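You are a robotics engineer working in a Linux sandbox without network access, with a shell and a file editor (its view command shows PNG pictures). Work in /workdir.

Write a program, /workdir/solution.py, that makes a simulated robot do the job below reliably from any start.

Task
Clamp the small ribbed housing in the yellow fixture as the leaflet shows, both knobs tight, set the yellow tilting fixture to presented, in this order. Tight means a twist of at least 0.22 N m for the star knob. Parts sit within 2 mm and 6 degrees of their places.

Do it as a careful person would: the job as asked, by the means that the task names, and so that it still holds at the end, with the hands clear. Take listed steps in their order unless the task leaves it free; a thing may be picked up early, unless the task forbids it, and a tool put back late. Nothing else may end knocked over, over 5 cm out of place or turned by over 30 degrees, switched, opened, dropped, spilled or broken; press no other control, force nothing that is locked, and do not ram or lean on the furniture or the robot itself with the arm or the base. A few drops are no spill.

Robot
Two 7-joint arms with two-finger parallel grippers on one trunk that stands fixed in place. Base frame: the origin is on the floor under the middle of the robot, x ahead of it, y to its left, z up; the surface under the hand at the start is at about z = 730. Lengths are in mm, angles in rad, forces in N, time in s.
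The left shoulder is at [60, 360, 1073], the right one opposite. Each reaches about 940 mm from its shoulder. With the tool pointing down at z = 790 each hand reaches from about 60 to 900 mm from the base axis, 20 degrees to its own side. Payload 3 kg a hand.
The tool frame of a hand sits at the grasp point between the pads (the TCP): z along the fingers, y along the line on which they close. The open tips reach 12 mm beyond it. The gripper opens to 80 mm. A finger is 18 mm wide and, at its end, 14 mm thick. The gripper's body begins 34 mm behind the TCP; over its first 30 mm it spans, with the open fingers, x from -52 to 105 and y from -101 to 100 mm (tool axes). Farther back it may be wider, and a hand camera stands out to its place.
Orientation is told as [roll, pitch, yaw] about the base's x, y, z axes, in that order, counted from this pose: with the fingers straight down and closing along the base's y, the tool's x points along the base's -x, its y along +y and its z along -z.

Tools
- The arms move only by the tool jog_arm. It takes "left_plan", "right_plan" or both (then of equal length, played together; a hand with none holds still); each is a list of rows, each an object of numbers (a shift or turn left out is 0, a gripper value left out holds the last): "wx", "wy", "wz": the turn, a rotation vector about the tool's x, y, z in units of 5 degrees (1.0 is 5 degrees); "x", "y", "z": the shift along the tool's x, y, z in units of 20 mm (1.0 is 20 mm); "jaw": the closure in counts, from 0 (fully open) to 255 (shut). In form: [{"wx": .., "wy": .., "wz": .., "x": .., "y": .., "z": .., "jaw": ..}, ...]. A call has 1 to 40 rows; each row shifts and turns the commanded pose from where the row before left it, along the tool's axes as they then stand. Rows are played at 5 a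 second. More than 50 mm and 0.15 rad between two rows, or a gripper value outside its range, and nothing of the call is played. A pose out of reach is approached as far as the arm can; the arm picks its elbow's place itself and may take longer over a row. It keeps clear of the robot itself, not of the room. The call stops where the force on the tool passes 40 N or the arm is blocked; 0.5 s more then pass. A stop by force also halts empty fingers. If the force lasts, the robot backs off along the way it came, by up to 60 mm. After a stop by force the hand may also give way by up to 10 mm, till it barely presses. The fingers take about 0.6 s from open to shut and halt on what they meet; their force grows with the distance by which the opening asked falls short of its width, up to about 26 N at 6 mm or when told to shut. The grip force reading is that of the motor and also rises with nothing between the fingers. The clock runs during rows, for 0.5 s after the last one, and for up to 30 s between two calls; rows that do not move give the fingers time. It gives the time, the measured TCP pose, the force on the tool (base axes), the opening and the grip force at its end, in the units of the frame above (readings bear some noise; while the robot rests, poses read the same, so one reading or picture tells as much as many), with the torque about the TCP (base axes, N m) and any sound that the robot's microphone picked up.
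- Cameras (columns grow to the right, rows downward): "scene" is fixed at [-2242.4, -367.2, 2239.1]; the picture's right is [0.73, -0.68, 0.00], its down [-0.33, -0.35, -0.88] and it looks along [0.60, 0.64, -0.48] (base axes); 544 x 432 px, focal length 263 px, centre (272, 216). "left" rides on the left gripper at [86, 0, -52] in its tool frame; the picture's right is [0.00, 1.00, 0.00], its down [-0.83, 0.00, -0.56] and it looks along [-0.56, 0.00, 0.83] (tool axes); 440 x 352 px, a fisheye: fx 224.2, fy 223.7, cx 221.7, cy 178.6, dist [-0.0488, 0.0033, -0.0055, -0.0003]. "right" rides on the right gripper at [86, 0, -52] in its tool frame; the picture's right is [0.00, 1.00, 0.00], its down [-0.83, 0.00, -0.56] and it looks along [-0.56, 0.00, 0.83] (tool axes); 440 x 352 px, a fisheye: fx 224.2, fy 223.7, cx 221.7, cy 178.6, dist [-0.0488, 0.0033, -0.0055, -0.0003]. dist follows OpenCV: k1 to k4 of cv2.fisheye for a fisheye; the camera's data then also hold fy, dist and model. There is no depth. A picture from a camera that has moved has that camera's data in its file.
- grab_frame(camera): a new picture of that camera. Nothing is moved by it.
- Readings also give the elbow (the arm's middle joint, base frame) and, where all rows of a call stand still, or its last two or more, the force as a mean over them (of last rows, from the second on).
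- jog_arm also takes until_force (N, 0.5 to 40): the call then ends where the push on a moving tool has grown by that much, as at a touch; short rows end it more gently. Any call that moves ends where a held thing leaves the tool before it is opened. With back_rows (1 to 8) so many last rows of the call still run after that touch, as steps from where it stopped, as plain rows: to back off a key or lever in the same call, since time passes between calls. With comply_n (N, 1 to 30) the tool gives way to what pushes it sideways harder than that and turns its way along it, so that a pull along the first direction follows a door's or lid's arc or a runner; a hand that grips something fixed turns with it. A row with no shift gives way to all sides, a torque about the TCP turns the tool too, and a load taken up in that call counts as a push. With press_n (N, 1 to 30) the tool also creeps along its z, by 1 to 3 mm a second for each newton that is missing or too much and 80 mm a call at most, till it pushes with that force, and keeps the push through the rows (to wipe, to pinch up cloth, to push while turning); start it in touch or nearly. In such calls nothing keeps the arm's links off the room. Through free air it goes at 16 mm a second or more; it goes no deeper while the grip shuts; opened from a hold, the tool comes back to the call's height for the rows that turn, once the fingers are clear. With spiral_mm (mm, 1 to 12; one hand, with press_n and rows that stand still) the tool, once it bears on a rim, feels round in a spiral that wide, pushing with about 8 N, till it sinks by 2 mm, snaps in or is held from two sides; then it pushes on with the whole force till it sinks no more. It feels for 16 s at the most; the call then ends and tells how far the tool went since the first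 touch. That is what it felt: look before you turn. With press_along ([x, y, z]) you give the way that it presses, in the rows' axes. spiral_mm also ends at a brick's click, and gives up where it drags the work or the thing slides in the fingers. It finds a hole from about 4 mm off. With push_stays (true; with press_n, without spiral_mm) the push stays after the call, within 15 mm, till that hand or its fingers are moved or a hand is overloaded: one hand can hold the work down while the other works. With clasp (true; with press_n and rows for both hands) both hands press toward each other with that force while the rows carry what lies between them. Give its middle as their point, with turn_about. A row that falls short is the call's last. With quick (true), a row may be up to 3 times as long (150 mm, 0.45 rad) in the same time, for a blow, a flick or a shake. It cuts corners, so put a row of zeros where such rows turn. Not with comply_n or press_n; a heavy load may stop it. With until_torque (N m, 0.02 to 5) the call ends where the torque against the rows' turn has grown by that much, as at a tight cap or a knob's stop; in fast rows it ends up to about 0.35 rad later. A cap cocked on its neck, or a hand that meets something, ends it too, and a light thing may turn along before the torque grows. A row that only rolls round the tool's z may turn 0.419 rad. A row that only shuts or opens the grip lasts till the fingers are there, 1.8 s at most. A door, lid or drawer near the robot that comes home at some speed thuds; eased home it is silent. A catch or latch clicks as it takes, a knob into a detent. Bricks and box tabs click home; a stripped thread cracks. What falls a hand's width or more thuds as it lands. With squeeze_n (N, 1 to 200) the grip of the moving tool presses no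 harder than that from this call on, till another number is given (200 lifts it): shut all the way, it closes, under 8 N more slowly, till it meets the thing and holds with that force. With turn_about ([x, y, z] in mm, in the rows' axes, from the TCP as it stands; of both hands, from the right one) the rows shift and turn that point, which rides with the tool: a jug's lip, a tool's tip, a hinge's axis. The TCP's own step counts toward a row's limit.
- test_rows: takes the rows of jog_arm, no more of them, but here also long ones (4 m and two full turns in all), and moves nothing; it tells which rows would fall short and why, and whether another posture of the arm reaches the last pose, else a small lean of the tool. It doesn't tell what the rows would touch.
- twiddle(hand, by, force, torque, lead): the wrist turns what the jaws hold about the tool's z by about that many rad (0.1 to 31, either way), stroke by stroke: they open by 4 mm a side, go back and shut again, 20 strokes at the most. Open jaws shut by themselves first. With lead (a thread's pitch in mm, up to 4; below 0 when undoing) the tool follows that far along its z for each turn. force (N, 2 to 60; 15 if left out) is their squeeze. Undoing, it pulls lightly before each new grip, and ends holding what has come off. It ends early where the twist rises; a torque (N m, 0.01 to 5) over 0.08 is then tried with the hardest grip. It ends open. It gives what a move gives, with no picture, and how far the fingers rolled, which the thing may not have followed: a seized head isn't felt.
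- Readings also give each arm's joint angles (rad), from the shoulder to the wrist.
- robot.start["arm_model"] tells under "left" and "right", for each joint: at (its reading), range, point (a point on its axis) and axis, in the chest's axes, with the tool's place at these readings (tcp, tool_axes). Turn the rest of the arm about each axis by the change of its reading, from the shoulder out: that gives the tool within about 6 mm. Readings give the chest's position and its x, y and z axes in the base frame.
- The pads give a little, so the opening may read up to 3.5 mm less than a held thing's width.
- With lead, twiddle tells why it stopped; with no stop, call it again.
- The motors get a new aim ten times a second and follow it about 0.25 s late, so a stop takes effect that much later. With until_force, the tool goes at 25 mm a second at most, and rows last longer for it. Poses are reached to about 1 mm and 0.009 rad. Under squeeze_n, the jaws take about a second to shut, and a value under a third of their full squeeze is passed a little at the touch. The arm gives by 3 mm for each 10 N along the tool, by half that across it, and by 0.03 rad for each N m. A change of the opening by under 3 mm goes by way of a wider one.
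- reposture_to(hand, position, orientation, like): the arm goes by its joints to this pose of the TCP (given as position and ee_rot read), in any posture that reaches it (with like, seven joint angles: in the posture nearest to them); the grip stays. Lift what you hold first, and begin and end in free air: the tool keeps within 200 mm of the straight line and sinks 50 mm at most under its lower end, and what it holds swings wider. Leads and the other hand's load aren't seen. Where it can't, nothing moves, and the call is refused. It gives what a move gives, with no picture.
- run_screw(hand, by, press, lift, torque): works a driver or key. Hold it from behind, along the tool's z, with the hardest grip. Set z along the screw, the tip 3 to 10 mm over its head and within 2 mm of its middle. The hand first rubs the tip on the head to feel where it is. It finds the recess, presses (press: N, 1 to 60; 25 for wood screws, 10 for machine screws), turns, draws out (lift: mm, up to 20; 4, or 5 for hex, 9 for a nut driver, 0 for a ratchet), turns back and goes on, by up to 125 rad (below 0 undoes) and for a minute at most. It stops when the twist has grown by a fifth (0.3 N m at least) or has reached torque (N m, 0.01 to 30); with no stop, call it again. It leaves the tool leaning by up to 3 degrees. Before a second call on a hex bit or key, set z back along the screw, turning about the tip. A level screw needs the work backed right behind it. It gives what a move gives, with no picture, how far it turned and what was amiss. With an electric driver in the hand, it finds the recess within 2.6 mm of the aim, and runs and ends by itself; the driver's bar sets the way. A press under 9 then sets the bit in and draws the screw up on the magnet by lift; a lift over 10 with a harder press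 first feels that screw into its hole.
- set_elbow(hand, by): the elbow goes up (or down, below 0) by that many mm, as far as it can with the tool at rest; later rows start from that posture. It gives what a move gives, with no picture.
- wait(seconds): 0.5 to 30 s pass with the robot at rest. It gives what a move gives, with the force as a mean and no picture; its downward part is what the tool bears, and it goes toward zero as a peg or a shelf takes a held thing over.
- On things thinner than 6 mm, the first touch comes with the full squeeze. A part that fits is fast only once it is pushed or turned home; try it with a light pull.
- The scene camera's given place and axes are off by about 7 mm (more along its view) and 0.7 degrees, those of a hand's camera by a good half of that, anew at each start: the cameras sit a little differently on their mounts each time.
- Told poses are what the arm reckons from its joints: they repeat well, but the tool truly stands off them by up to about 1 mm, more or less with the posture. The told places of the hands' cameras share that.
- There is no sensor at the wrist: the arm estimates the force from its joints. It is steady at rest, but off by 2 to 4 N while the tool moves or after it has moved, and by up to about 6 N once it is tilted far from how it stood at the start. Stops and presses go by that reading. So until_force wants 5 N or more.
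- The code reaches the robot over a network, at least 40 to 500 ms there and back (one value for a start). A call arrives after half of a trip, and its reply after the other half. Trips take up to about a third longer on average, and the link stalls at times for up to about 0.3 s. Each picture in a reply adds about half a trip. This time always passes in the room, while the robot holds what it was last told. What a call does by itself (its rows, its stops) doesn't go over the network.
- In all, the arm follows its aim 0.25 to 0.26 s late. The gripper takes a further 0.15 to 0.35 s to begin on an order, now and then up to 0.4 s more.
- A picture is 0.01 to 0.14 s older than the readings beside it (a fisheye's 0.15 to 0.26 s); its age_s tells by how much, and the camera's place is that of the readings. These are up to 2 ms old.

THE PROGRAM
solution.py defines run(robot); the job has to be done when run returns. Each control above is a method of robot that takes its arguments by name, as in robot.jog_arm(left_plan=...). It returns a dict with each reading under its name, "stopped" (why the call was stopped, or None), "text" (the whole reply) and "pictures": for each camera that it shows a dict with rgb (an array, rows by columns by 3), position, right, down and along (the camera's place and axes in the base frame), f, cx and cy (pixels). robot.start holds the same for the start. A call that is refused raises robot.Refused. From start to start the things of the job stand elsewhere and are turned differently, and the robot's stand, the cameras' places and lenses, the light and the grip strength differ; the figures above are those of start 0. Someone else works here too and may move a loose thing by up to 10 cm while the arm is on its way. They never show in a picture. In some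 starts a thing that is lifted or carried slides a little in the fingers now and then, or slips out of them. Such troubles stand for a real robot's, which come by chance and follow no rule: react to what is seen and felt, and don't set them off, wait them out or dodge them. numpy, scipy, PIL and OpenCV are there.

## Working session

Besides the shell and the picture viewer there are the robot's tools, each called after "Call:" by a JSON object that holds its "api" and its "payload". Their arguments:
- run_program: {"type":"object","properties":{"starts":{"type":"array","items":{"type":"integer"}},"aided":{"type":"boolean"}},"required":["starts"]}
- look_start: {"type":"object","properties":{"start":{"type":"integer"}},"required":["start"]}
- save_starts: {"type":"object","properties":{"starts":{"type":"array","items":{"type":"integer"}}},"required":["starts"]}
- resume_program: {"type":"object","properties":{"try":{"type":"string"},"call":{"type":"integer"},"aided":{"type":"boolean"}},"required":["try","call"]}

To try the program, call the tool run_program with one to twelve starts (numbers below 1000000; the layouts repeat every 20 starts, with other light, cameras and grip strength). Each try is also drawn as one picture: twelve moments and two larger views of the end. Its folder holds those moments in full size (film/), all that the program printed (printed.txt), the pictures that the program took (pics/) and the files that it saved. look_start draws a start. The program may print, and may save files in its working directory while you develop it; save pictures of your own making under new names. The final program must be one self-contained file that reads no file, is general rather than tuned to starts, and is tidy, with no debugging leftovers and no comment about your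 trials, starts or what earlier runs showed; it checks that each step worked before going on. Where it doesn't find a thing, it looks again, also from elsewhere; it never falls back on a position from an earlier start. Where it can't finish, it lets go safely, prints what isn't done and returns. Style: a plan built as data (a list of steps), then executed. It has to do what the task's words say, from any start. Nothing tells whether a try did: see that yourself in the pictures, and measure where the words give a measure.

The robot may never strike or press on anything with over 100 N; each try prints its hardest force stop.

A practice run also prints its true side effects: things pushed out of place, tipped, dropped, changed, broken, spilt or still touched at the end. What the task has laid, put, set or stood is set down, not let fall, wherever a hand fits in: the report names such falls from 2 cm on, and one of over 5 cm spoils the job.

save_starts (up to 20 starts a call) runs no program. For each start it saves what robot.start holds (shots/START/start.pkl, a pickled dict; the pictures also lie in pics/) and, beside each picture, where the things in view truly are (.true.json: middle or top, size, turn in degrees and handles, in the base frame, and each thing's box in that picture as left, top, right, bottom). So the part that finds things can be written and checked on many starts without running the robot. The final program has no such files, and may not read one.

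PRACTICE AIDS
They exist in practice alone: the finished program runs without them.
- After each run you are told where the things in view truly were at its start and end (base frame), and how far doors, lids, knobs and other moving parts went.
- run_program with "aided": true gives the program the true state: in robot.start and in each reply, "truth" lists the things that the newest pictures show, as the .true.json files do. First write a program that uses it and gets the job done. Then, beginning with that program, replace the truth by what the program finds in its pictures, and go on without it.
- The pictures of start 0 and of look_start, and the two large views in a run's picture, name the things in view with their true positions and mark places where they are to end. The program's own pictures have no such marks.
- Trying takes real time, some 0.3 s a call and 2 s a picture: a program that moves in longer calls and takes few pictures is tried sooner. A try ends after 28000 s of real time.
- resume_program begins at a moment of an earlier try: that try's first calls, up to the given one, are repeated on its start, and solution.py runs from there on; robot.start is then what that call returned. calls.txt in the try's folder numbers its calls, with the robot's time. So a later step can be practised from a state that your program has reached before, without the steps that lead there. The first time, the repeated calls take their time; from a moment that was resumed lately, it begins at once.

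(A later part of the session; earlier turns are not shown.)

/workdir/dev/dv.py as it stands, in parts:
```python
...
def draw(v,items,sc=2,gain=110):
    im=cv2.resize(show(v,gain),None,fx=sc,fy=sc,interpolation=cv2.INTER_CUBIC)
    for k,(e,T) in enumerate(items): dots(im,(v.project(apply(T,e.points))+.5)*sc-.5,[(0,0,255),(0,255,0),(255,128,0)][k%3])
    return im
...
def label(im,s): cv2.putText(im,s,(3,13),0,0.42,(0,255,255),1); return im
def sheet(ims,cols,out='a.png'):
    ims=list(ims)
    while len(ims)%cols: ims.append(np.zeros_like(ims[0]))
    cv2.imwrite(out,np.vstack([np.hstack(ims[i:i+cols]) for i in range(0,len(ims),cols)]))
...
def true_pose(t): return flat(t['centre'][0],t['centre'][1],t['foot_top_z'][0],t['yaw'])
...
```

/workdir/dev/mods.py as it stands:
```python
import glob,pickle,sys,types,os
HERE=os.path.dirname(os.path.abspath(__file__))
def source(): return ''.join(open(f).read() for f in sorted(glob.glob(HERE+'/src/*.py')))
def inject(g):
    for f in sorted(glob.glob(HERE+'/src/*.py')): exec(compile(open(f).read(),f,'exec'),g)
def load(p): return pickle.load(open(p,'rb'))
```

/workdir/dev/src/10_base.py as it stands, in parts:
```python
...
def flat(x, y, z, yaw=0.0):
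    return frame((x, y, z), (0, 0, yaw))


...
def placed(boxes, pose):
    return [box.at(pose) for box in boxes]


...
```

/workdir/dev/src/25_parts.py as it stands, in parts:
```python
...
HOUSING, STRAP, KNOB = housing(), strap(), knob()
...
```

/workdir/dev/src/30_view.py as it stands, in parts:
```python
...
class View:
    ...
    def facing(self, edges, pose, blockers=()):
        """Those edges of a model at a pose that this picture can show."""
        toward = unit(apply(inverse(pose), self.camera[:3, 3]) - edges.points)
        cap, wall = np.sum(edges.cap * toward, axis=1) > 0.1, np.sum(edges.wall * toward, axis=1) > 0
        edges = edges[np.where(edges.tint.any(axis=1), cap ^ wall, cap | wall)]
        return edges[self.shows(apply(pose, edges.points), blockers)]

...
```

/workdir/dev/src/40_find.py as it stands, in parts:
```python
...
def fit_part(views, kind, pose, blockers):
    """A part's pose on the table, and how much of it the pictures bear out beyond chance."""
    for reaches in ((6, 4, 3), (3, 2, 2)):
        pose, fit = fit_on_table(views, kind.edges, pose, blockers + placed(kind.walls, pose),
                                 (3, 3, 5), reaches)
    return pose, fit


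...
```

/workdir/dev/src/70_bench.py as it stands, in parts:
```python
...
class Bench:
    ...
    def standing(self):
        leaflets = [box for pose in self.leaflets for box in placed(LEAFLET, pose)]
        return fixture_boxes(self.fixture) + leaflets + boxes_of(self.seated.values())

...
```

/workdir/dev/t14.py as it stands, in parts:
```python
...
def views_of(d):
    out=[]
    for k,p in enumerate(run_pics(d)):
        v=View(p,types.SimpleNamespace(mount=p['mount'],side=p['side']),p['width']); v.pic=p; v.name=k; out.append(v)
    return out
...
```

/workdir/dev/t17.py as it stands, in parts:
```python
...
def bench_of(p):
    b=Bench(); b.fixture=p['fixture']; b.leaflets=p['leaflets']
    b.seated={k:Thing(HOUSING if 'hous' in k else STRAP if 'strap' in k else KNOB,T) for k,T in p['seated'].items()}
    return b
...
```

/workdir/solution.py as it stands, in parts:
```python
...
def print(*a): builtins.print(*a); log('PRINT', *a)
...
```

```bash
cd /workdir/runs; grep -v "  pic" 036_start72/log.txt | grep -v "fit_near\|fit_in_hand\| aim\| sits\|  stop" | cut -c1-190 | sed -n '/install the right strap/,$p' | head -130; grep -h "  grip" 036_start*/log.txt | awk '{print $(NF-1), $NF}' | sort -n | awk '{printf "%s/%s ", $1,$2}'
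```

```text
[82 154s] install the right strap
[82 154s]   easiest_carry strap1 [854, 31, 730]y58 left [853, 12, 759]y171t34 (0, 0, 0, False) open 0 -> drag [854, 159, 730]y58 cost 16.3 (7.2)
[82 154s] approach 
[84 165s]   grip left 0.0 28.3
[87 171s]   notice s[853, 32, 730]y57 k[795, -156, 730]y9 k[656, -276, 730]y48 
[87 171s] drag 
[88 175s]   TEXT the left wrist leant on something, up to 12 N
[88 175s]   feel left 0.0 
[89 177s]   TEXT the left wrist leant on something, up to 18 N
[89 177s]   TEXT stops so far: 1
[90 179s]   TEXT the left wrist leant on something, up to 41 N
[90 179s]   TEXT hardest press of base, trunk or arm so far: 33 N
[90 179s]   TEXT stops so far: 1
[91 180s]   TEXT the left wrist leant on something, up to 44 N
[91 180s]   TEXT hardest press of base, trunk or arm so far: 34 N
[91 180s]   TEXT stops so far: 2
[91 180s]   feel left 12.5 
[92 181s]   TEXT the left wrist leant on something, up to 26 N
[92 181s]   TEXT hardest press of base, trunk or arm so far: 34 N
[92 181s]   TEXT stops so far: 3
[93 183s]   TEXT the left wrist leant on something, up to 7 N
[93 183s]   TEXT hardest press of base, trunk or arm so far: 34 N
[93 183s]   TEXT stops so far: 3
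[93 183s] look_for 
[95 185s]   TEXT hardest press of base, trunk or arm so far: 34 N
[95 185s]   TEXT stops so far: 3
[96 187s]   TEXT hardest press of base, trunk or arm so far: 34 N
[96 187s]   TEXT stops so far: 3
[97 196s]   TEXT hardest press of base, trunk or arm so far: 34 N
[97 196s]   TEXT stops so far: 3
[100 200s]   TEXT hardest press of base, trunk or arm so far: 34 N
[100 200s]   TEXT stops so far: 3
[101 200s] examine 
[101 200s]   strangers [[859.0, 33.0]] 
[103 207s]   TEXT hardest press of base, trunk or arm so far: 34 N
[103 207s]   TEXT stops so far: 3
[106 209s]   TEXT hardest press of base, trunk or arm so far: 34 N
[106 209s]   TEXT stops so far: 3
[107 215s]   TEXT hardest press of base, trunk or arm so far: 34 N
[107 215s]   TEXT stops so far: 3
[108 217s]   TEXT hardest press of base, trunk or arm so far: 34 N
[108 217s]   TEXT stops so far: 3
[109 217s]   identify ('strap1', '[853, 32, 730]y57') 
[109 217s]   easiest_carry strap1 [853, 32, 730]y57 left [850, 20, 759]y-173t33 (0, 0, 0, False) open 0 -> drag [853, 160, 730]y57 cost 16.2 (8.1)
[109 217s] approach 
[111 228s]   TEXT hardest press of base, trunk or arm so far: 34 N
[111 228s]   TEXT stops so far: 3
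[112 230s]   TEXT hardest press of base, trunk or arm so far: 34 N
[112 230s]   TEXT stops so far: 3
[112 230s]   grip left 0.0 32.1
[113 237s]   TEXT hardest press of base, trunk or arm so far: 34 N
[113 237s]   TEXT stops so far: 3
[114 238s]   TEXT hardest press of base, trunk or arm so far: 34 N
[114 238s]   TEXT stops so far: 3
[115 238s]   notice s[853, 32, 730]y58 k[795, -156, 730]y9 k[656, -276, 730]y48 
[115 238s] drag 
[116 243s]   TEXT the left wrist leant on something, up to 6 N
[116 243s]   TEXT hardest press of base, trunk or arm so far: 34 N
[116 243s]   TEXT stops so far: 3
[116 243s]   feel left 0.0 
[117 244s]   TEXT the left wrist leant on something, up to 37 N
[117 244s]   TEXT hardest press of base, trunk or arm so far: 34 N
[117 244s]   TEXT stops so far: 4
[118 246s]   TEXT the left wrist leant on something, up to 36 N
[118 246s]   TEXT hardest press of base, trunk or arm so far: 36 N
[118 246s]   TEXT stops so far: 4
[118 246s]   feel left 13.1 
[119 248s]   TEXT the left wrist leant on something, up to 40 N
[119 248s]   TEXT hardest press of base, trunk or arm so far: 36 N
[119 248s]   TEXT stops so far: 5
[120 250s]   TEXT hardest press of base, trunk or arm so far: 36 N
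[120 250s]   TEXT stops so far: 5
[120 250s] look_for 
[122 251s]   TEXT hardest press of base, trunk or arm so far: 36 N
[122 251s]   TEXT stops so far: 5
[123 254s]   TEXT hardest press of base, trunk or arm so far: 36 N
[123 254s]   TEXT stops so far: 5
[124 261s]   TEXT hardest press of base, trunk or arm so far: 36 N
[124 261s]   TEXT stops so far: 5
[127 266s]   TEXT hardest press of base, trunk or arm so far: 36 N
[127 266s]   TEXT stops so far: 5
[128 266s] examine 
[128 266s]   strangers [[859.0, 32.0]] 
[130 273s]   TEXT hardest press of base, trunk or arm so far: 36 N
[130 273s]   TEXT stops so far: 5
[133 275s]   TEXT hardest press of base, trunk or arm so far: 36 N
[133 275s]   TEXT stops so far: 5
[134 281s]   TEXT hardest press of base, trunk or arm so far: 36 N
[134 281s]   TEXT stops so far: 5
[135 283s]   TEXT hardest press of base, trunk or arm so far: 36 N
[135 283s]   TEXT stops so far: 5
[136 283s]   identify ('strap1', '[853, 32, 730]y58') 
[136 283s]   easiest_carry strap1 [853, 32, 730]y58 left [850, 20, 759]y-172t32 (0, 0, 0, False) open 0 -> drag [853, 160, 730]y58 cost 16.2 (7.8)
[136 283s] approach 
[138 293s]   TEXT hardest press of base, trunk or arm so far: 36 N
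[138 293s]   TEXT stops so far: 5
[139 296s]   TEXT hardest press of base, trunk or arm so far: 36 N
[139 296s]   TEXT stops so far: 5
[139 296s]   grip left 0.0 31.7
[140 303s]   TEXT hardest press of base, trunk or arm so far: 36 N
[140 303s]   TEXT stops so far: 5
[141 304s]   TEXT hardest press of base, trunk or arm so far: 36 N
[141 304s]   TEXT stops so far: 5
[142 304s]   notice s[853, 32, 730]y58 k[795, -156, 730]y9 k[656, -276, 730]y48 
[142 304s] drag 
[143 308s]   TEXT hardest press of base, trunk or arm so far: 36 N
[143 308s]   TEXT stops so far: 5
[143 308s]   feel left 0.0 
[144 310s]   TEXT the left wrist leant on something, up to 38 N
[144 310s]   TEXT hardest press of base, trunk or arm so far: 36 N
[144 310s]   TEXT stops so far: 6
[145 312s]   TEXT the left wrist leant on something, up to 32 N
[145 312s]   TEXT hardest press of base, trunk or arm so far: 36 N
[145 312s]   TEXT stops so far: 6
[145 312s]   feel left 10.9 
[146 313s]   TEXT the left wrist leant on something, up to 40 N
[146 313s]   TEXT hardest press of base, trunk or arm so far: 36 N
[146 313s]   TEXT stops so far: 7
[147 315s]   TEXT the left wrist leant on something, up to 5 N
[147 315s]   TEXT hardest press of base, trunk or arm so far: 36 N
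[147 315s]   TEXT stops so far: 7
[147 315s] look_for 
[149 317s]   TEXT hardest press of base, trunk or arm so far: 36 N
[149 317s]   TEXT stops so far: 7
[150 319s]   TEXT hardest press of base, trunk or arm so far: 36 N
[150 319s]   TEXT stops so far: 7
[151 327s]   TEXT hardest press of base, trunk or arm so far: 36 N
[151 327s]   TEXT stops so far: 7
[154 331s]   TEXT hardest press of base, trunk or arm so far: 36 N
[154 331s]   TEXT stops so far: 7
0.0/16.9 0.0/17.2 0.0/17.3 0.0/21.4 0.0/21.5 0.0/28.3 0.0/29.9 0.0/30.5 0.0/31.7 0.0/31.7 0.0/32.1 0.0/32.8 0.0/33.0 0.0/33.9 12.9/30.1 12.9/39.8 14.6/31.9 21.2/43.8 21.2/44.2 21.3/35.7 21.3/36.4 21.4/32.1 21.4/32.1 21.4/36.6 21.4/36.8 21.4/37.8 21.4/39.4 21.4/39.9 21.4/40.4 21.4/40.5 21.4/40.9 21.4/41.5 21.4/41.7 21.4/41.9 21.4/42.5 21.4/43.2 21.5/42.8 21.6/22.2 21.6/22.4 21.7/29.8 21.7/29.8 21.7/30.1 21.8/40.2 21.8/41.9 21.8/44.8 21.9/32.0 21.9/36.5 21.9/39.1 22.0/30.1 22.0/36.4 22.0/43.2 32.5/36.4 32.6/32.4 32.6/39.1 32.6/41.1 32.6/43.1 32.6/43.3 32.7/30.5 32.7/41.6 32.7/42.0 32.8/21.8 32.8/31.9 32.8/35.7 32.8/40.0 32.8/40.2 32.8/44.1 32.8/44.2 32.9/39.3 33.0/36.2 33.0/36.8 33.0/40.9 33.1/30.5 53.8/43.0 53.8/43.2 53.9/36.6 54.0/30.6 54.1/22.2 54.1/36.5 54.1/41.2 54.1/41.9 54.2/32.8 54.2/38.9 54.2/40.3 54.2/44.2 57.4/39.4 60.8/43.0 61.1/40.8 61.1/42.2 61.1/44.0 
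```

```bash
cd /workdir/runs; grep -v "  pic" 036_start72/log.txt | grep -v "fit_near\|fit_in_hand\| aim\| sits\|so far" | cut -c1-190 | sed -n '/^\[154/,$p' | grep -v "stop left  the force\|feel left\|grip" | head -120; grep -h "leaflets" 036_start72/log.txt 036_start76/log.txt 036_start55/log.txt; sed -n 111,116p 036_start76/calls.txt; grep -h "stop.*blocked" 036_start72/log.txt | head
```

```text
[0 0s]   spot_leaflets ['[934, 123, 730]y-0', '[925, -524, 730]y1'] 
[34 53s]   spot_leaflets ['[937, 129, 730]y-1', '[926, -530, 730]y0'] (1.9)
[0 0s]   spot_leaflets ['[922, 18, 730]y-4', '[926, -669, 730]y0'] 
[34 42s]   spot_leaflets ['[923, 22, 730]y-4', '[925, -679, 730]y-0'] (1.9)
[0 0s]   spot_leaflets ['[893, 28, 730]y0', '[881, -628, 730]y0'] 
[34 46s]   spot_leaflets ['[890, 25, 730]y0', '[875, -625, 730]y0'] (1.6)
111 210.8 s jog_arm
112 211.0 s grab_frame
113 212.6 s jog_arm
114 213.7 s jog_arm
115 214.8 s jog_arm
116 214.9 s test_rows
[89 177s]   stop left  the arm was blocked (hand on some [851.0, 9.0, 763.0] F [-0.7 -1.   1.5] T [ 0.06 -0.09  0.13] w 0.0
[91 180s]   stop left  the arm was blocked (hand on some [856.0, 9.0, 766.0] F [-2.2 -1.5 -0.5] T [-0.07 -0.3   0.1 ] w 0.0
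[92 181s]   stop left  the arm was blocked; the commande [846.0, 9.0, 760.0] F [1. 0. 1.] T [-0.11  0.1  -0.19] w 0.0
[117 244s]   stop left  the arm was blocked (hand on some [853.0, 17.0, 766.0] F [-1.5 -0.2  1.1] T [-0.17 -0.12 -0.03] w 0.0
[119 248s]   stop left  the arm was blocked (hand on some [852.0, 17.0, 766.0] F [-0.2  1.4 -0.4] T [-0.2  -0.04 -0.11] w 0.0
[144 310s]   stop left  the arm was blocked (hand on some [853.0, 17.0, 763.0] F [-2.4 -0.9  0.5] T [-0.01 -0.31 -0.09] w 0.0
[146 313s]   stop left  the arm was blocked (hand on some [852.0, 17.0, 763.0] F [-0.3 -2.4  0.3] T [ 0.16 -0.07 -0.08] w 0.0
[171 375s]   stop left  the arm was blocked (hand on some [853.0, 18.0, 772.0] F [-2.6  0.6 -0.3] T [-0.14 -0.34  0.01] w 0.0
```

View /workdir/runs/036_start76/film.png

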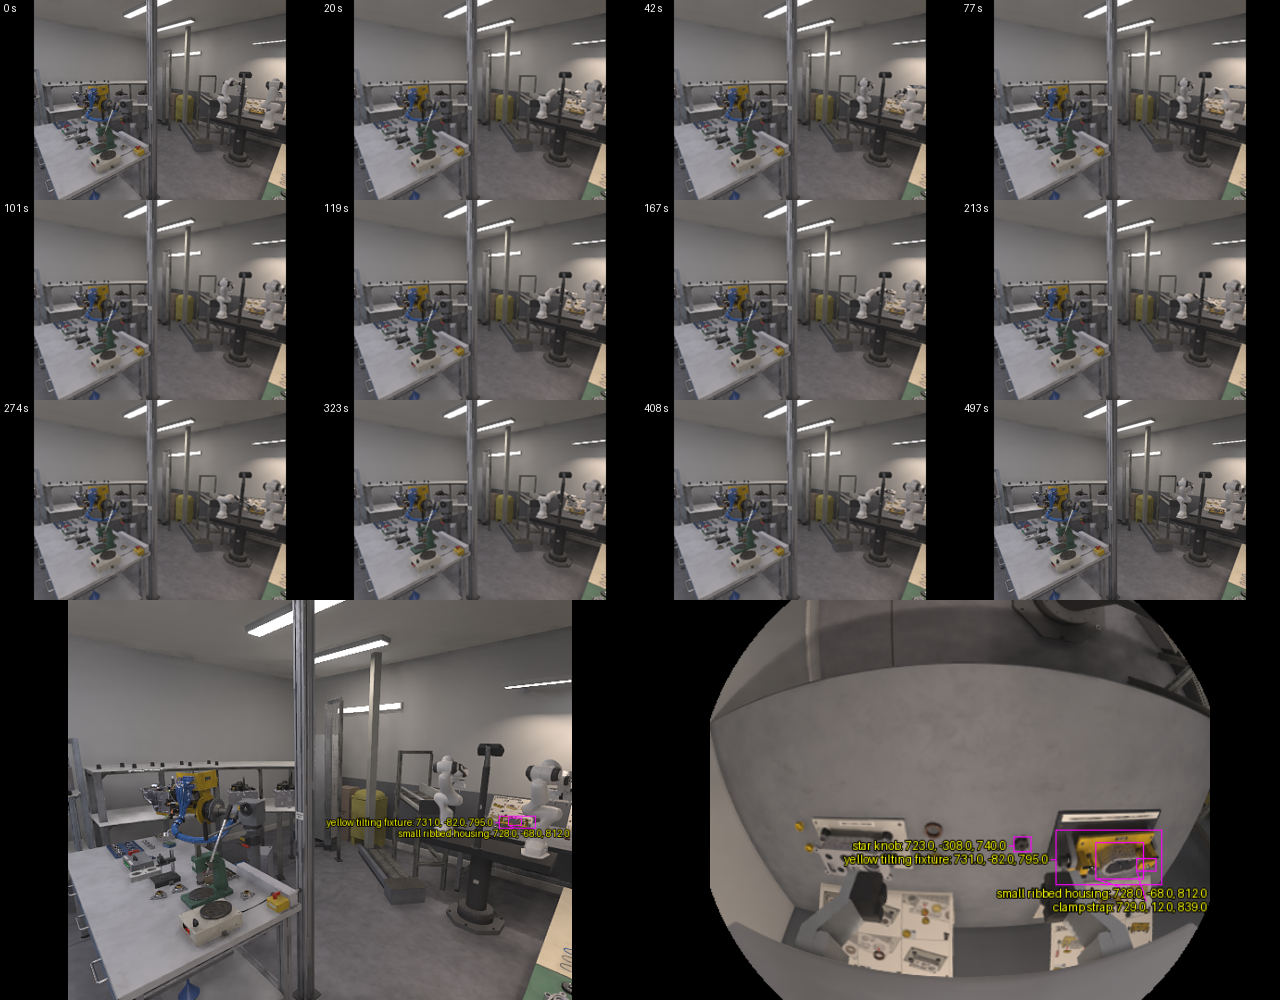

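```bash
cd /workdir/runs; ls 036_start76/film; grep -v "  pic" 036_start72/log.txt | grep -v "fit_near\|fit_in_hand\| aim\| sits\|so far" | cut -c1-190 | awk -F'[][ ]' '$2>154' | grep -v "stop left  the force\|feel left\|grip" | head -120; cd ../dev; python - <<'E'
from dv import *
fs=sorted(glob.glob('../runs/036_start76/film/*'))
ims=[]
for f in fs[4:10]:
    im=cv2.imread(f); h,w=im.shape[:2]; ims.append(cv2.resize(im[int(h*.25):int(h*.62),int(w*.65):],(480,400),interpolation=cv2.INTER_CUBIC))
sheet(ims,3)
E
```

```text
00_0s.png
01_20s.png
02_42s.png
03_77s.png
04_101s.png
05_119s.png
06_167s.png
07_213s.png
08_274s.png
09_323s.png
10_408s.png
11_497s.png
[155 331s] examine 
[155 331s]   strangers [[858.0, 32.0]] 
[164 349s]   identify ('strap1', '[853, 32, 730]y57') 
[164 349s]   easiest_carry strap1 [853, 32, 730]y57 left [850, 20, 759]y-173t34 (0, 0, 0, False) open 0 -> drag [853, 160, 730]y57 cost 16.2 (8.4)
[164 349s] approach 
[169 370s]   notice s[853, 32, 730]y58 k[795, -156, 730]y9 k[656, -276, 730]y48 
[169 370s] drag 
[170 374s]   TEXT the left wrist leant on something, up to 28 N
[171 375s]   stop left  the arm was blocked (hand on some [853.0, 18.0, 772.0] F [-2.6  0.6 -0.3] T [-0.14 -0.34  0.01] w 0.0
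[171 375s]   TEXT the left wrist leant on something, up to 30 N
[171 375s] PRINT   trouble: the left hand met something on its way down
[171 375s] recover 
[171 375s] look_for 
[173 377s]   TEXT the left wrist leant on something, up to 8 N
[179 392s] examine 
[179 392s]   strangers [[859.0, 31.0]] 
[187 409s]   identify ('strap1', '[853, 32, 730]y58') 
[187 409s] install the right strap
[187 409s]   easiest_carry strap1 [853, 32, 730]y58 left [857, 33, 758]y172t27 (0, 0, 0, False) open 0 -> drag [853, 160, 730]y58 cost 16.2 (6.1)
[187 409s] approach 
[193 429s]   notice s[853, 32, 730]y57 k[795, -156, 730]y9 k[656, -276, 730]y48 
[193 429s] drag 
[198 445s] look_for 
[205 460s] examine 
[205 460s]   strangers [[857.0, 160.0]] 
[216 481s]   identify ('strap1', '[852, 160, 730]y56') 
[216 481s]   easiest_carry strap1 [852, 160, 730]y56 left [851, 160, 745]y161t10 (0, 105, 61, False) open 80.0 -> stage [448, 3, 730]y-150 cost 9.2 
[216 481s] approach 
[221 494s]   notice s[852, 160, 730]y56 k[795, -156, 730]y9 k[656, -276, 730]y48 
[221 494s] take 
[225 504s] lay_down 
[234 523s]   notice s[448, 4, 730]y31 k[795, -156, 730]y9 k[656, -276, 730]y48 
[234 523s]   easiest_carry strap1 [448, 4, 730]y31 left [448, 4, 744]y31t0 (0, 0, 22, True) open 46 -> seat [728, 3, 834]y-90 cost 0.2 
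[234 523s] approach 
[240 532s]   notice s[449, 5, 730]y31 k[795, -156, 730]y9 k[656, -276, 730]y48 
[240 532s] take 
[244 542s] insert 
[260 565s] install the left knob
[260 565s]   easiest_carry knob2 [795, -156, 730]y9 right [795, -158, 752]y-91t20 (0, 260, 34, True) open 58 -> seat [728, 163, 851]y-45 cost 3.2 (2.3)
[260 565s] approach 
[267 581s]   notice k[795, -155, 730]y11 k[656, -276, 730]y48 
[267 581s] take 
[271 590s] insert 
[285 616s]   stop right  the force on the tool changed by  [726.0, 161.0, 873.0] F [0.2 0.  1. ] T [-0.04  0.09  0.03] w 32.6
[286 618s]   stop right  the force on the tool changed by  [726.0, 161.0, 873.0] F [-0.2 -0.3  0.7] T [-0.02  0.06  0.01] w 32.6
[289 621s] run_down the left knob
[289 621s] install the left knob
[289 621s]   free_yaws ('left', np.float64(-167.5), np.float64(42.5)) 
[328 736s]   wind False turns 5.30 (5.3, 0.35, 20) 
[328 736s] install the right knob
[328 736s]   easiest_carry knob2 [656, -276, 730]y48 right [656, -276, 752]y-22t0 (0, 290, 34, True) open 58 -> seat [728, 3, 851]y75 cost 0.1 
[328 736s] approach 
[334 747s]   notice k[656, -275, 730]y44 
[334 747s] take 
[338 756s] insert 
[350 770s]   stop right  the force on the tool changed by  [728.0, 2.0, 874.0] F [0.6 1.2 1.4] T [-0.1   0.06  0.05] w 33.0
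[351 772s]   stop right  the force on the tool changed by  [728.0, 2.0, 874.0] F [-1.   1.1  1.1] T [-0.06  0.    0.01] w 33.0
[354 776s] run_down the right knob
[354 776s] install the right knob
[354 776s]   free_yaws ('left', np.float64(-125.0), np.float64(5.0)) 
[408 910s]   wind False turns 5.30 (5.3, 0.35, 20) 
[408 910s] tighten the right knob
[408 910s]   free_yaws ('left', np.float64(-125.0), np.float64(5.0)) 
[422 954s]   stop left  the torque grew by the amount ask [728.0, 3.0, 867.0] F [ 0.5  0.1 -1.3] T [-0.01  0.24 -0.13] w 32.6
[425 961s]   stop left  the torque grew by the amount ask [728.0, 2.0, 868.0] F [-0.9 -2.4 -1.1] T [ 0.28 -0.09 -0.08] w 32.6
[427 965s]   wind True turns 6.20 (np.float64(6.9), 0.48, 4) 
[427 965s]   free_yaws ('left', np.float64(-125.0), np.float64(5.0)) 
[428 965s] tighten the left knob
[428 965s]   free_yaws ('left', np.float64(-167.5), np.float64(42.5)) 
[440 1001s]   stop left  the torque grew by the amount ask [728.0, 162.0, 866.0] F [ 0.8 -2.8 -1.4] T [ 0.24  0.   -0.31] w 32.6
[443 1007s]   stop left  the torque grew by the amount ask [728.0, 162.0, 867.0] F [ 0.4 -1.3 -1.5] T [ 0.03 -0.09 -0.28] w 32.6
[445 1011s]   wind True turns 6.09 (np.float64(6.9), 0.48, 4) 
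[445 1011s]   free_yaws ('left', np.float64(-167.5), np.float64(42.5)) 
[446 1011s] tighten the right knob
[446 1011s]   free_yaws ('left', np.float64(-125.0), np.float64(5.0)) 
[454 1024s]   stop left  the torque grew by the amount ask [728.0, 2.0, 865.0] F [-0.3 -0.5 -0.3] T [ 0.18  0.11 -0.2 ] w 32.6
[456 1028s]   wind True turns 6.21 (np.float64(7.79594747015155), 0.48, 4) 
[456 1028s]   free_yaws ('left', np.float64(-125.0), np.float64(5.0)) 
[457 1028s] present 
[459 1033s] PRINT   trouble: the right arm finds no way to its goal
[459 1033s] recover 
[459 1033s] present 
[459 1033s] PRINT   trouble: the right arm finds no way to its goal
[459 1033s] recover 
[459 1033s] present 
[459 1033s] PRINT   trouble: the right arm finds no way to its goal
[459 1033s] recover 
[459 1033s] present 
[459 1033s] PRINT   trouble: the right arm finds no way to its goal
[459 1033s] recover 
[459 1033s] present 
[459 1033s] PRINT   trouble: the right arm finds no way to its goal
[459 1033s] recover 
[459 1033s] present 
[459 1033s] PRINT   trouble: the right arm finds no way to its goal
[459 1033s] recover 
[459 1033s] PRINT Not done: tilt the fixture to presented; take the hands away
```

View /workdir/dev/a.png

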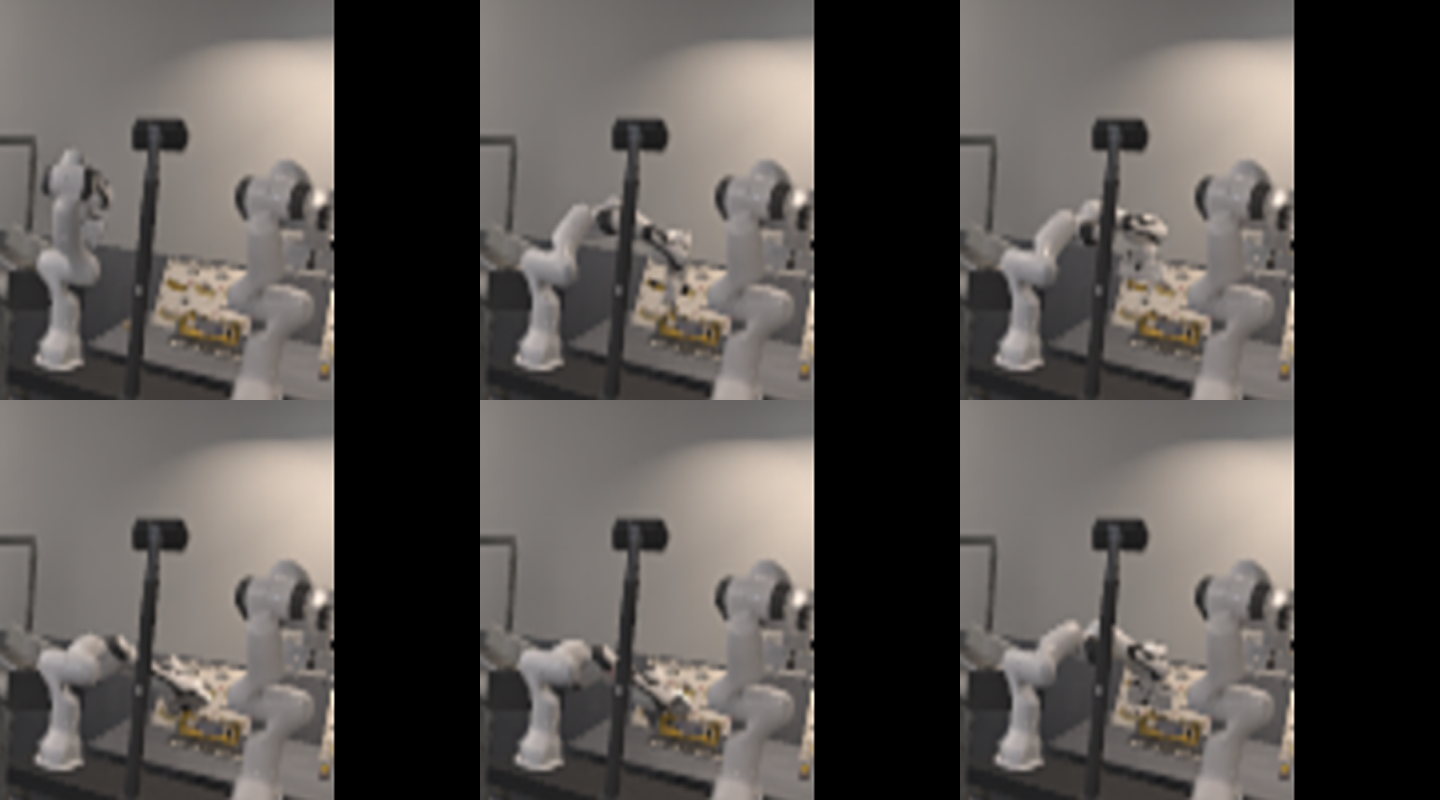

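```bash
cd /workdir/dev; grep -h "blocked\|leant" ../runs/029_start56/log.txt | head -3; grep "  pic" ../runs/036_start76/log.txt | awk -F'[][ ]' '$2>84 && $2<140'; python - <<'E'
import pickle,glob
s=pickle.load(open(sorted(glob.glob('/workdir/shots/*/start.pkl'))[0],'rb'))
import json; print(json.dumps(s['arm_model']['left'])[:1800])
E
cat > /tmp/x.py <<'E'
import numpy as np
def run(robot):
    def show(r,t): print(t, r['left_position'], r['left_ee_rot'], 'q', r['left_joint angles'], 'elbow', r['left_elbow'], 'F', r['left_contact_force'], r.get('stopped'), [l for l in r['text'].splitlines() if 'leant' in l or 'elbow' in l and not l.startswith(('left_','right_'))])
    from scipy.spatial.transform import Rotation as R
    r=robot.start; show(r,'start')
    def down(r,d):
        M=R.from_euler('xyz',r['left_ee_rot']).as_matrix()@np.diag([-1,1,-1.])
        v=M.T@np.array([0,0,-d/abs(d)*5])/20
        return robot.jog_arm(left_plan=[dict(x=v[0],y=v[1],z=v[2])]*int(abs(d)/5)+[{}],until_force=8)
    r=down(r,20); show(r,'down')
    r=down(r,-20); show(r,'up')
    r=robot.set_elbow(hand='left',by=200); show(r,'elbow')
    for i in range(5):
        r=down(r,10); show(r,'down')
    for i in range(5):
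        r=down(r,5); show(r,'down')
E
cp /tmp/x.py ../solution.py
```

```text
[94 201s]   stop left  the arm was blocked; the commande [881.0, 90.0, 818.0] F [ 0.6 -0.7 -1.3] T [-0.03 -0.01  0.11] w 79.9
[94 201s]   TEXT the left forearm leant on something, up to 22 N
[94 201s] PRINT   trouble: the left arm was stopped: stopped in row 37 (left hand): the arm was blocked; the commanded pose is now the measured one
[88 151s]   pic 20 approach left [860, 23, 820]y-176t31
[95 167s]   pic 21 look_for left [722, 75, 940]y0t20
[98 171s]   pic 22 look_for left [719, 92, 1030]y-60t20
[101 177s]   pic 23 examine left [789, 38, 870]y160t0
[104 180s]   pic 24 examine left [780, 41, 980]y-160t0
[107 186s]   pic 25 examine left [788, 37, 870]y-0t0
[112 211s]   pic 26 approach left [857, 23, 819]y174t35
[120 225s]   pic 27 look_for left [721, 78, 939]y-0t20
[123 229s]   pic 28 look_for left [721, 93, 1030]y-60t20
[126 235s]   pic 29 examine left [787, 39, 830]y-180t0
[131 244s]   pic 30 examine left [787, 39, 829]y-0t0
[137 270s]   pic 31 approach left [862, 24, 820]y-164t33
{"at": [0.0267, -0.20141, -0.02374, 2.10504, -0.00489, 1.23761, 0.00541], "range": [[-2.86234, 2.86234], [-1.72788, 1.72788], [-2.86234, 2.86234], [0.10472, 3.03687], [-2.86234, 2.86234], [-0.57596, 3.12414], [-3.64774, 2.07694]], "point": [[60.0, 360.0, 0.0], [60.0, 360.0, 0.0], [-3.2, 361.7, 309.6], [77.7, 361.5, 326.1], [467.5, 359.9, 278.6], [467.5, 359.9, 278.6], [555.6, 359.4, 171.6]], "axis": [[0.0, 0.0, -1.0], [0.0267, 0.9996, 0.0], [0.1999, -0.0053, -0.9798], [0.0035, 1.0, -0.0047], [-0.9451, 0.0049, 0.3268], [0.0051, 1.0, -0.0001], [-0.0003, 0.0001, 1.0]], "slides": [false, false, false, false, false, false, false], "tcp": [555.6, 359.4, 71.6], "tool_axes": [[-1.0, -0.0004, -0.0003], [-0.0004, 1.0, -0.0001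], [0.0003, -0.0001, -1.0]]}
```

Call:
{"api": "resume_program", "payload": {"try": "036_start76", "call": 112}}

```text
start 76: the program ran to its end; ended at 227 s after 13 calls; force stops 0; side effects: pf strap is still touched; picture: runs/037_start76/film.png
truly, at the start (base frame, mm): small ribbed housing middle [502.0, 148.0, 752.0], turned 162.0 degrees; clamp strap middle [779.0, 298.0, 735.0], turned 142.0 degrees; clamp strap middle [845.0, 10.0, 735.0], turned -105.0 degrees; star knob middle [837.0, -74.0, 740.0], turned -80.0 degrees; star knob middle [723.0, -308.0, 740.0], turned 169.0 degrees; yellow tilting fixture middle [731.0, -82.0, 795.0], turned to -0.0 degrees (shut 0.0, open 40.0); oil seal middle [688.0, -503.0, 736.0], turned -90.0 degrees
truly, at the end (base frame, mm): small ribbed housing middle [728.0, -68.0, 812.0], turned -90.0 degrees; clamp strap middle [729.0, 12.0, 839.0], turned 91.0 degrees; clamp strap middle [845.0, 9.0, 735.0], turned -104.0 degrees; star knob middle [837.0, -74.0, 740.0], turned -80.0 degrees; star knob middle [723.0, -308.0, 740.0], turned 169.0 degrees; yellow tilting fixture middle [731.0, -82.0, 795.0], turned to -0.0 degrees (shut 0.0, open 40.0); leaflet middle [1014.0, 15.0, 863.0], turned -94.0 degrees
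truly, parts that move: yellow tilting fixture turns from 0 (shut) to 40 (open) degrees: -0 at the start, -0 to -0 on the way, -0 at the end
start [856.0, 23.4, 819.2] [0.481, 0.386, 3.129] q [-0.031, 1.389, 0.777, 0.922, -0.536, 0.546, -2.852] elbow [383.0, 312.1, 1071.9] F [1.6, -0.1, -0.4] None []
down [857.3, 23.1, 813.1] [0.48, 0.395, 3.126] q [-0.021, 1.408, 0.775, 0.897, -0.534, 0.545, -2.864] elbow [383.0, 309.1, 1066.0] F [1.5, 0.6, 0.0] stopped in row 4 (left hand): the arm was blocked (upper arm on something outside); the commanded pose is now the measured one ['the left upper arm leant on something, up to 37 N']
up [857.6, 24.2, 832.3] [0.48, 0.393, 3.127] q [-0.038, 1.365, 0.778, 0.937, -0.534, 0.552, -2.847] elbow [383.0, 315.0, 1080.0] F [1.1, 0.5, -0.9] None ['the left upper arm leant on something, up to 10 N']
elbow [857.4, 23.9, 832.0] [0.482, 0.393, 3.128] q [0.152, 1.234, 0.393, 0.962, 0.07, 0.503, -3.107] elbow [375.0, 280.0, 1105.0] F [0.8, -0.1, -0.5] None []
down [857.8, 24.1, 822.4] [0.48, 0.393, 3.128] q [0.155, 1.258, 0.394, 0.942, 0.065, 0.499, -3.11] elbow [375.1, 278.0, 1097.9] F [0.2, 0.5, -0.4] None []
down [857.2, 23.8, 812.3] [0.48, 0.393, 3.128] q [0.159, 1.283, 0.396, 0.925, 0.063, 0.494, -3.114] elbow [374.9, 277.1, 1090.0] F [0.9, 0.2, 0.8] None []
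down [857.2, 24.1, 802.5] [0.48, 0.393, 3.128] q [0.162, 1.307, 0.398, 0.902, 0.059, 0.492, -3.119] elbow [375.1, 276.1, 1082.1] F [0.1, 1.2, 0.5] None []
down [856.8, 23.6, 792.3] [0.48, 0.393, 3.128] q [0.168, 1.333, 0.398, 0.88, 0.058, 0.489, -3.124] elbow [375.0, 274.0, 1073.0] F [0.3, 0.3, -0.3] None []
down [857.2, 23.4, 782.3] [0.48, 0.393, 3.128] q [0.175, 1.368, 0.4, 0.841, 0.054, 0.494, -3.128] elbow [373.7, 272.0, 1061.9] F [2.1, -0.7, -0.2] None []
down [857.7, 23.9, 777.1] [0.48, 0.393, 3.128] q [0.176, 1.384, 0.401, 0.822, 0.052, 0.496, -3.131] elbow [373.9, 271.0, 1056.9] F [1.8, 0.2, -0.4] None []
down [857.3, 23.5, 772.4] [0.48, 0.393, 3.128] q [0.18, 1.398, 0.401, 0.808, 0.052, 0.496, -3.133] elbow [373.2, 270.0, 1052.1] F [1.9, 0.7, -0.3] None []
down [857.6, 23.9, 767.5] [0.48, 0.393, 3.128] q [0.183, 1.417, 0.401, 0.785, 0.051, 0.501, -3.136] elbow [373.0, 269.0, 1046.0] F [1.3, -0.3, -0.3] None []
down [857.9, 24.0, 762.2] [0.48, 0.393, 3.128] q [0.188, 1.436, 0.403, 0.759, 0.049, 0.506, -3.138] elbow [371.9, 268.0, 1040.0] F [1.0, -0.5, -0.5] None []
down [857.3, 23.6, 758.6] [0.48, 0.395, 3.128] q [0.192, 1.45, 0.403, 0.744, 0.047, 0.508, -3.14] elbow [371.0, 265.8, 1034.8] F [1.9, -0.1, 2.4] None []
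```

```bash
cd /workdir/dev; cat > /tmp/x.py <<'E'
import numpy as np, cv2
def run(robot):
    def show(r,t): print(t, r['left_position'], 'q', r['left_joint angles'], 'w', r['left_gripper_width'], 'F', r['left_contact_force'], r.get('stopped'), [l for l in r['text'].splitlines() if 'leant' in l])
    from scipy.spatial.transform import Rotation as R
    r=robot.start; show(r,'start')
    def down(r,d,s=5,**k):
        M=R.from_euler('xyz',r['left_ee_rot']).as_matrix()@np.diag([-1,1,-1.])
        v=M.T@np.array([0,0,-d/abs(d)*s])/20
        return robot.jog_arm(left_plan=[dict(x=v[0],y=v[1],z=v[2])]*int(abs(d)/s)+[{},{},{}],**k)
    r=down(r,55); show(r,'down')
    for i in range(8):
        r=down(r,2,2); show(r,'down')
        if i in(1,5): cv2.imwrite(f'touch{i}.png',robot.grab_frame(camera='left')['pictures']['left']['rgb'][...,::-1])
    r=down(r,-20); show(r,'up')
    r=down(r,21,3,until_force=8); show(r,'feel')
    r=down(r,-20); show(r,'up')
    r=down(r,21,3,until_force=6); show(r,'feel')
E
cp /tmp/x.py ../solution.py
```

```text
(no output)
```

Call:
{"api": "resume_program", "payload": {"try": "036_start76", "call": 88}}

```text
start 76: the program ran to its end; ended at 176 s after 15 calls; force stops 0; side effects: pf strap is still touched; picture: runs/038_start76/film.png
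truly, at the start (base frame, mm): small ribbed housing middle [502.0, 148.0, 752.0], turned 162.0 degrees; clamp strap middle [779.0, 298.0, 735.0], turned 142.0 degrees; clamp strap middle [845.0, 10.0, 735.0], turned -105.0 degrees; star knob middle [837.0, -74.0, 740.0], turned -80.0 degrees; star knob middle [723.0, -308.0, 740.0], turned 169.0 degrees; yellow tilting fixture middle [731.0, -82.0, 795.0], turned to -0.0 degrees (shut 0.0, open 40.0); oil seal middle [688.0, -503.0, 736.0], turned -90.0 degrees
truly, at the end (base frame, mm): small ribbed housing middle [728.0, -68.0, 812.0], turned -90.0 degrees; clamp strap middle [729.0, 12.0, 839.0], turned 91.0 degrees; clamp strap middle [846.0, 9.0, 735.0], turned -105.0 degrees; star knob middle [837.0, -74.0, 740.0], turned -80.0 degrees; star knob middle [723.0, -308.0, 740.0], turned 169.0 degrees; yellow tilting fixture middle [731.0, -82.0, 795.0], turned to -0.0 degrees (shut 0.0, open 40.0); leaflet middle [1014.0, 15.0, 863.0], turned -94.0 degrees
truly, parts that move: yellow tilting fixture turns from 0 (shut) to 40 (open) degrees: -0 at the start, -0 to -0 on the way, -0 at the end
start [858.4, 23.8, 819.5] q [0.056, 1.332, 0.613, 0.911, -0.511, 0.539, -2.595] w 0.0 F [-0.4, 0.5, 0.9] None []
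down [858.2, 23.2, 764.7] q [0.112, 1.484, 0.607, 0.745, -0.499, 0.534, -2.649] w 0.0 F [0.8, -0.6, -0.8] None []
down [858.4, 23.3, 762.7] q [0.113, 1.491, 0.607, 0.735, -0.497, 0.536, -2.653] w 0.0 F [1.4, 0.2, 0.0] None []
down [858.3, 23.3, 760.9] q [0.117, 1.497, 0.607, 0.726, -0.496, 0.538, -2.656] w 0.0 F [1.1, 0.8, 0.4] None []
down [858.2, 23.2, 758.6] q [0.12, 1.504, 0.607, 0.716, -0.494, 0.539, -2.66] w 0.0 F [1.1, 0.6, -0.5] None []
down [858.9, 23.5, 758.1] q [0.124, 1.511, 0.609, 0.703, -0.492, 0.543, -2.663] w 0.0 F [-0.4, 0.4, 2.0] None []
down [859.3, 23.2, 758.1] q [0.127, 1.515, 0.607, 0.695, -0.492, 0.545, -2.663] w 0.0 F [-1.3, 2.2, 5.8] None []
down [859.4, 23.2, 758.1] q [0.129, 1.518, 0.609, 0.691, -0.49, 0.545, -2.667] w 0.0 F [-0.5, 1.0, 8.4] None []
down [859.4, 23.2, 758.1] q [0.129, 1.52, 0.609, 0.686, -0.49, 0.546, -2.667] w 0.0 F [-2.1, 1.7, 9.9] None []
down [859.8, 23.1, 758.1] q [0.134, 1.525, 0.609, 0.674, -0.489, 0.55, -2.67] w 0.0 F [-4.5, 2.6, 12.5] None []
up [858.3, 23.3, 768.8] q [0.106, 1.47, 0.606, 0.763, -0.499, 0.532, -2.644] w 0.0 F [0.5, -0.5, -1.5] None []
feel [859.0, 23.6, 758.1] q [0.126, 1.511, 0.607, 0.702, -0.489, 0.545, -2.665] w 0.0 F [0.4, -0.8, 0.7] stopped in row 7 (left hand): the force on the tool changed by as much as was asked; the commanded pose now lies on the row's line, as far along as the tool got []
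up [858.7, 23.4, 777.8] q [0.098, 1.443, 0.604, 0.791, -0.499, 0.532, -2.637] w 0.0 F [0.4, 0.1, -0.9] None []
feel [858.9, 23.5, 758.2] q [0.124, 1.508, 0.606, 0.709, -0.489, 0.541, -2.665] w 0.0 F [0.2, 0.1, 3.3] None []
```

```bash
cd /workdir/dev; grep "  pic.*approach" ../runs/036_start55/log.txt | awk -F'[][ ]' '$2>167'; sed -n 40,70p dv.py; cat > t32.py <<'E'
from dv import *
import sys
from t14 import views_of
E
sed -n 1,30p t14.py; sed -n 1,30p t17.py
```

```text
[174 348s]   pic 31 approach right [841, -124, 829]y131t48
[199 411s]   pic 37 approach right [838, -121, 832]y131t49
[226 476s]   pic 43 approach right [839, -121, 831]y32t42
[256 542s]   pic 49 approach right [800, -155, 812]y-62t20
[261 553s]   pic 50 approach right [800, -153, 812]y-71t25
[266 564s]   pic 51 approach right [799, -155, 811]y-83t37
[271 576s]   pic 52 approach right [800, -154, 812]y-60t20
[281 606s]   pic 53 approach right [800, -154, 812]y108t25
[307 663s]   pic 59 approach right [800, -153, 813]y-63t20
[312 674s]   pic 60 approach right [800, -154, 811]y-63t25
[317 689s]   pic 61 approach right [800, -155, 812]y108t25
[343 746s]   pic 67 approach right [801, -154, 812]y-63t20
[348 762s]   pic 68 approach right [799, -156, 811]y107t25
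    pics=run_pics(d); arms={s:types.SimpleNamespace(mount=np.eye(4),side=s) for s in ('left','right')}
    views=[View(p,arms[p['side']],p['width']) for p in pics]
    for k,(v,p) in enumerate(zip(views,pics)): v.pic=p; v.name=k
    F=true_fixture(pics)
    for s,a in arms.items():
        a.mount,F,sup=fit_cameras([v for v in views if v.arm is a and v.pic['tag'] in ('survey','cal')][:5],F@flat(4,-3,0,1))
    return pics,views,F
from dv import *
import sys
def views_of(d):
    out=[]
    for k,p in enumerate(run_pics(d)):
        v=View(p,types.SimpleNamespace(mount=p['mount'],side=p['side']),p['width']); v.pic=p; v.name=k; out.append(v)
    return out
if __name__=='__main__':
    vs=views_of('../runs/023_start17'); ims=[]
    for k in (28,30,34,46,48):
        v=vs[k]; p=v.pic
        held,fit=fit_in_hand(v,KNOB,p['held']); T=v.tool@held
        tr=[t for t in p['truth'] if t['name']=='star knob']
        print(k,fit,apply(T,[0,0,10.5]),lean_of(T),[(t['centre'],t['foot_top_z']) for t in tr])
        e=v.facing(KNOB.edges,T,placed(KNOB.walls,T))
        ims+= [crop(v,T,e,400,220)]
        ims+= [crop(v,T,e[:0]+e[np.array([e.points[:,0].argmin(),e.points[:,0].argmax(),e.points[:,1].argmin(),e.points[:,1].argmax()])],400,220)]
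    sheet(ims,4)
from t14 import *
class Fake:
    Refused=RuntimeError
    def __init__(s):
        s.start={}
        for side in SHOULDERS:
            s.start.update({side+'_position':PARKING[side][:3,3],side+'_ee_rot':[0,0,0],side+'_gripper_width':80})
def bench_of(p):
    b=Bench(); b.fixture=p['fixture']; b.leaflets=p['leaflets']
    b.seated={k:Thing(HOUSING if 'hous' in k else STRAP if 'strap' in k else KNOB,T) for k,T in p['seated'].items()}
    return b
if __name__=='__main__':
  for d,k in (('40',29),('49',35)):
    v=views_of('../runs/029_start'+d)[k]; p=v.pic; b=bench_of(p); arm=Arm(Fake(),p['side'])
    balls=np.vstack([hand_balls(33)]+[x.balls(11) for x in placed(KNOB.boxes,p['held'])])
    ps=np.array([raised(v.tool,h) for h in range(0,200,20)])
    print(arm.clearances(ps,balls,b.boxes()), arm.reaches(ps,10), arm.wrist(v.tool)[1])
    for i,box in enumerate(b.boxes()):
        c=arm.clearances(ps,balls,[box])
        if c.min()<8: print(i,box.extents,c)
```

```bash
cd /workdir/dev; cat > t32.py <<'E'
from t17 import *
vs=views_of('../runs/036_start55'); ims=[]
for k in (31,43,49,51,53):
    v=vs[k]; b=bench_of(v.pic); t=[t for t in v.pic['truth'] if 'knob' in t['name'] and t['centre'][2]<760]
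    T=true_pose(t[0]) if t else flat(*((830,-131) if k<45 else (798,-152)),730,37)
    pose,fit=fit_part([v],KNOB,T,b.standing()); print(k,len(t),pose[:2,3]-T[:2,3],fit.support,fit.count)
    ims.append(label(draw(v,[(v.facing(KNOB.edges,T,b.standing()+placed(KNOB.walls,T))[::3],T)],1),str(k)))
vs=views_of('../runs/036_start76'); v=vs[20]; ims.append(draw(v,[],1))
sheet(ims,3)
E
python t32.py
```

```text
31 1 [-0.12  0.07] 0.3907915754291164 171
43 1 [ 1.41 -0.04] 0.6231996628672961 159
49 1 [1.12 0.22] 0.577725689214174 152
51 1 [ 0.73 -0.27] 0.4615612859895111 148
53 1 [ 0.96 -0.09] 0.3958737330416702 171
```

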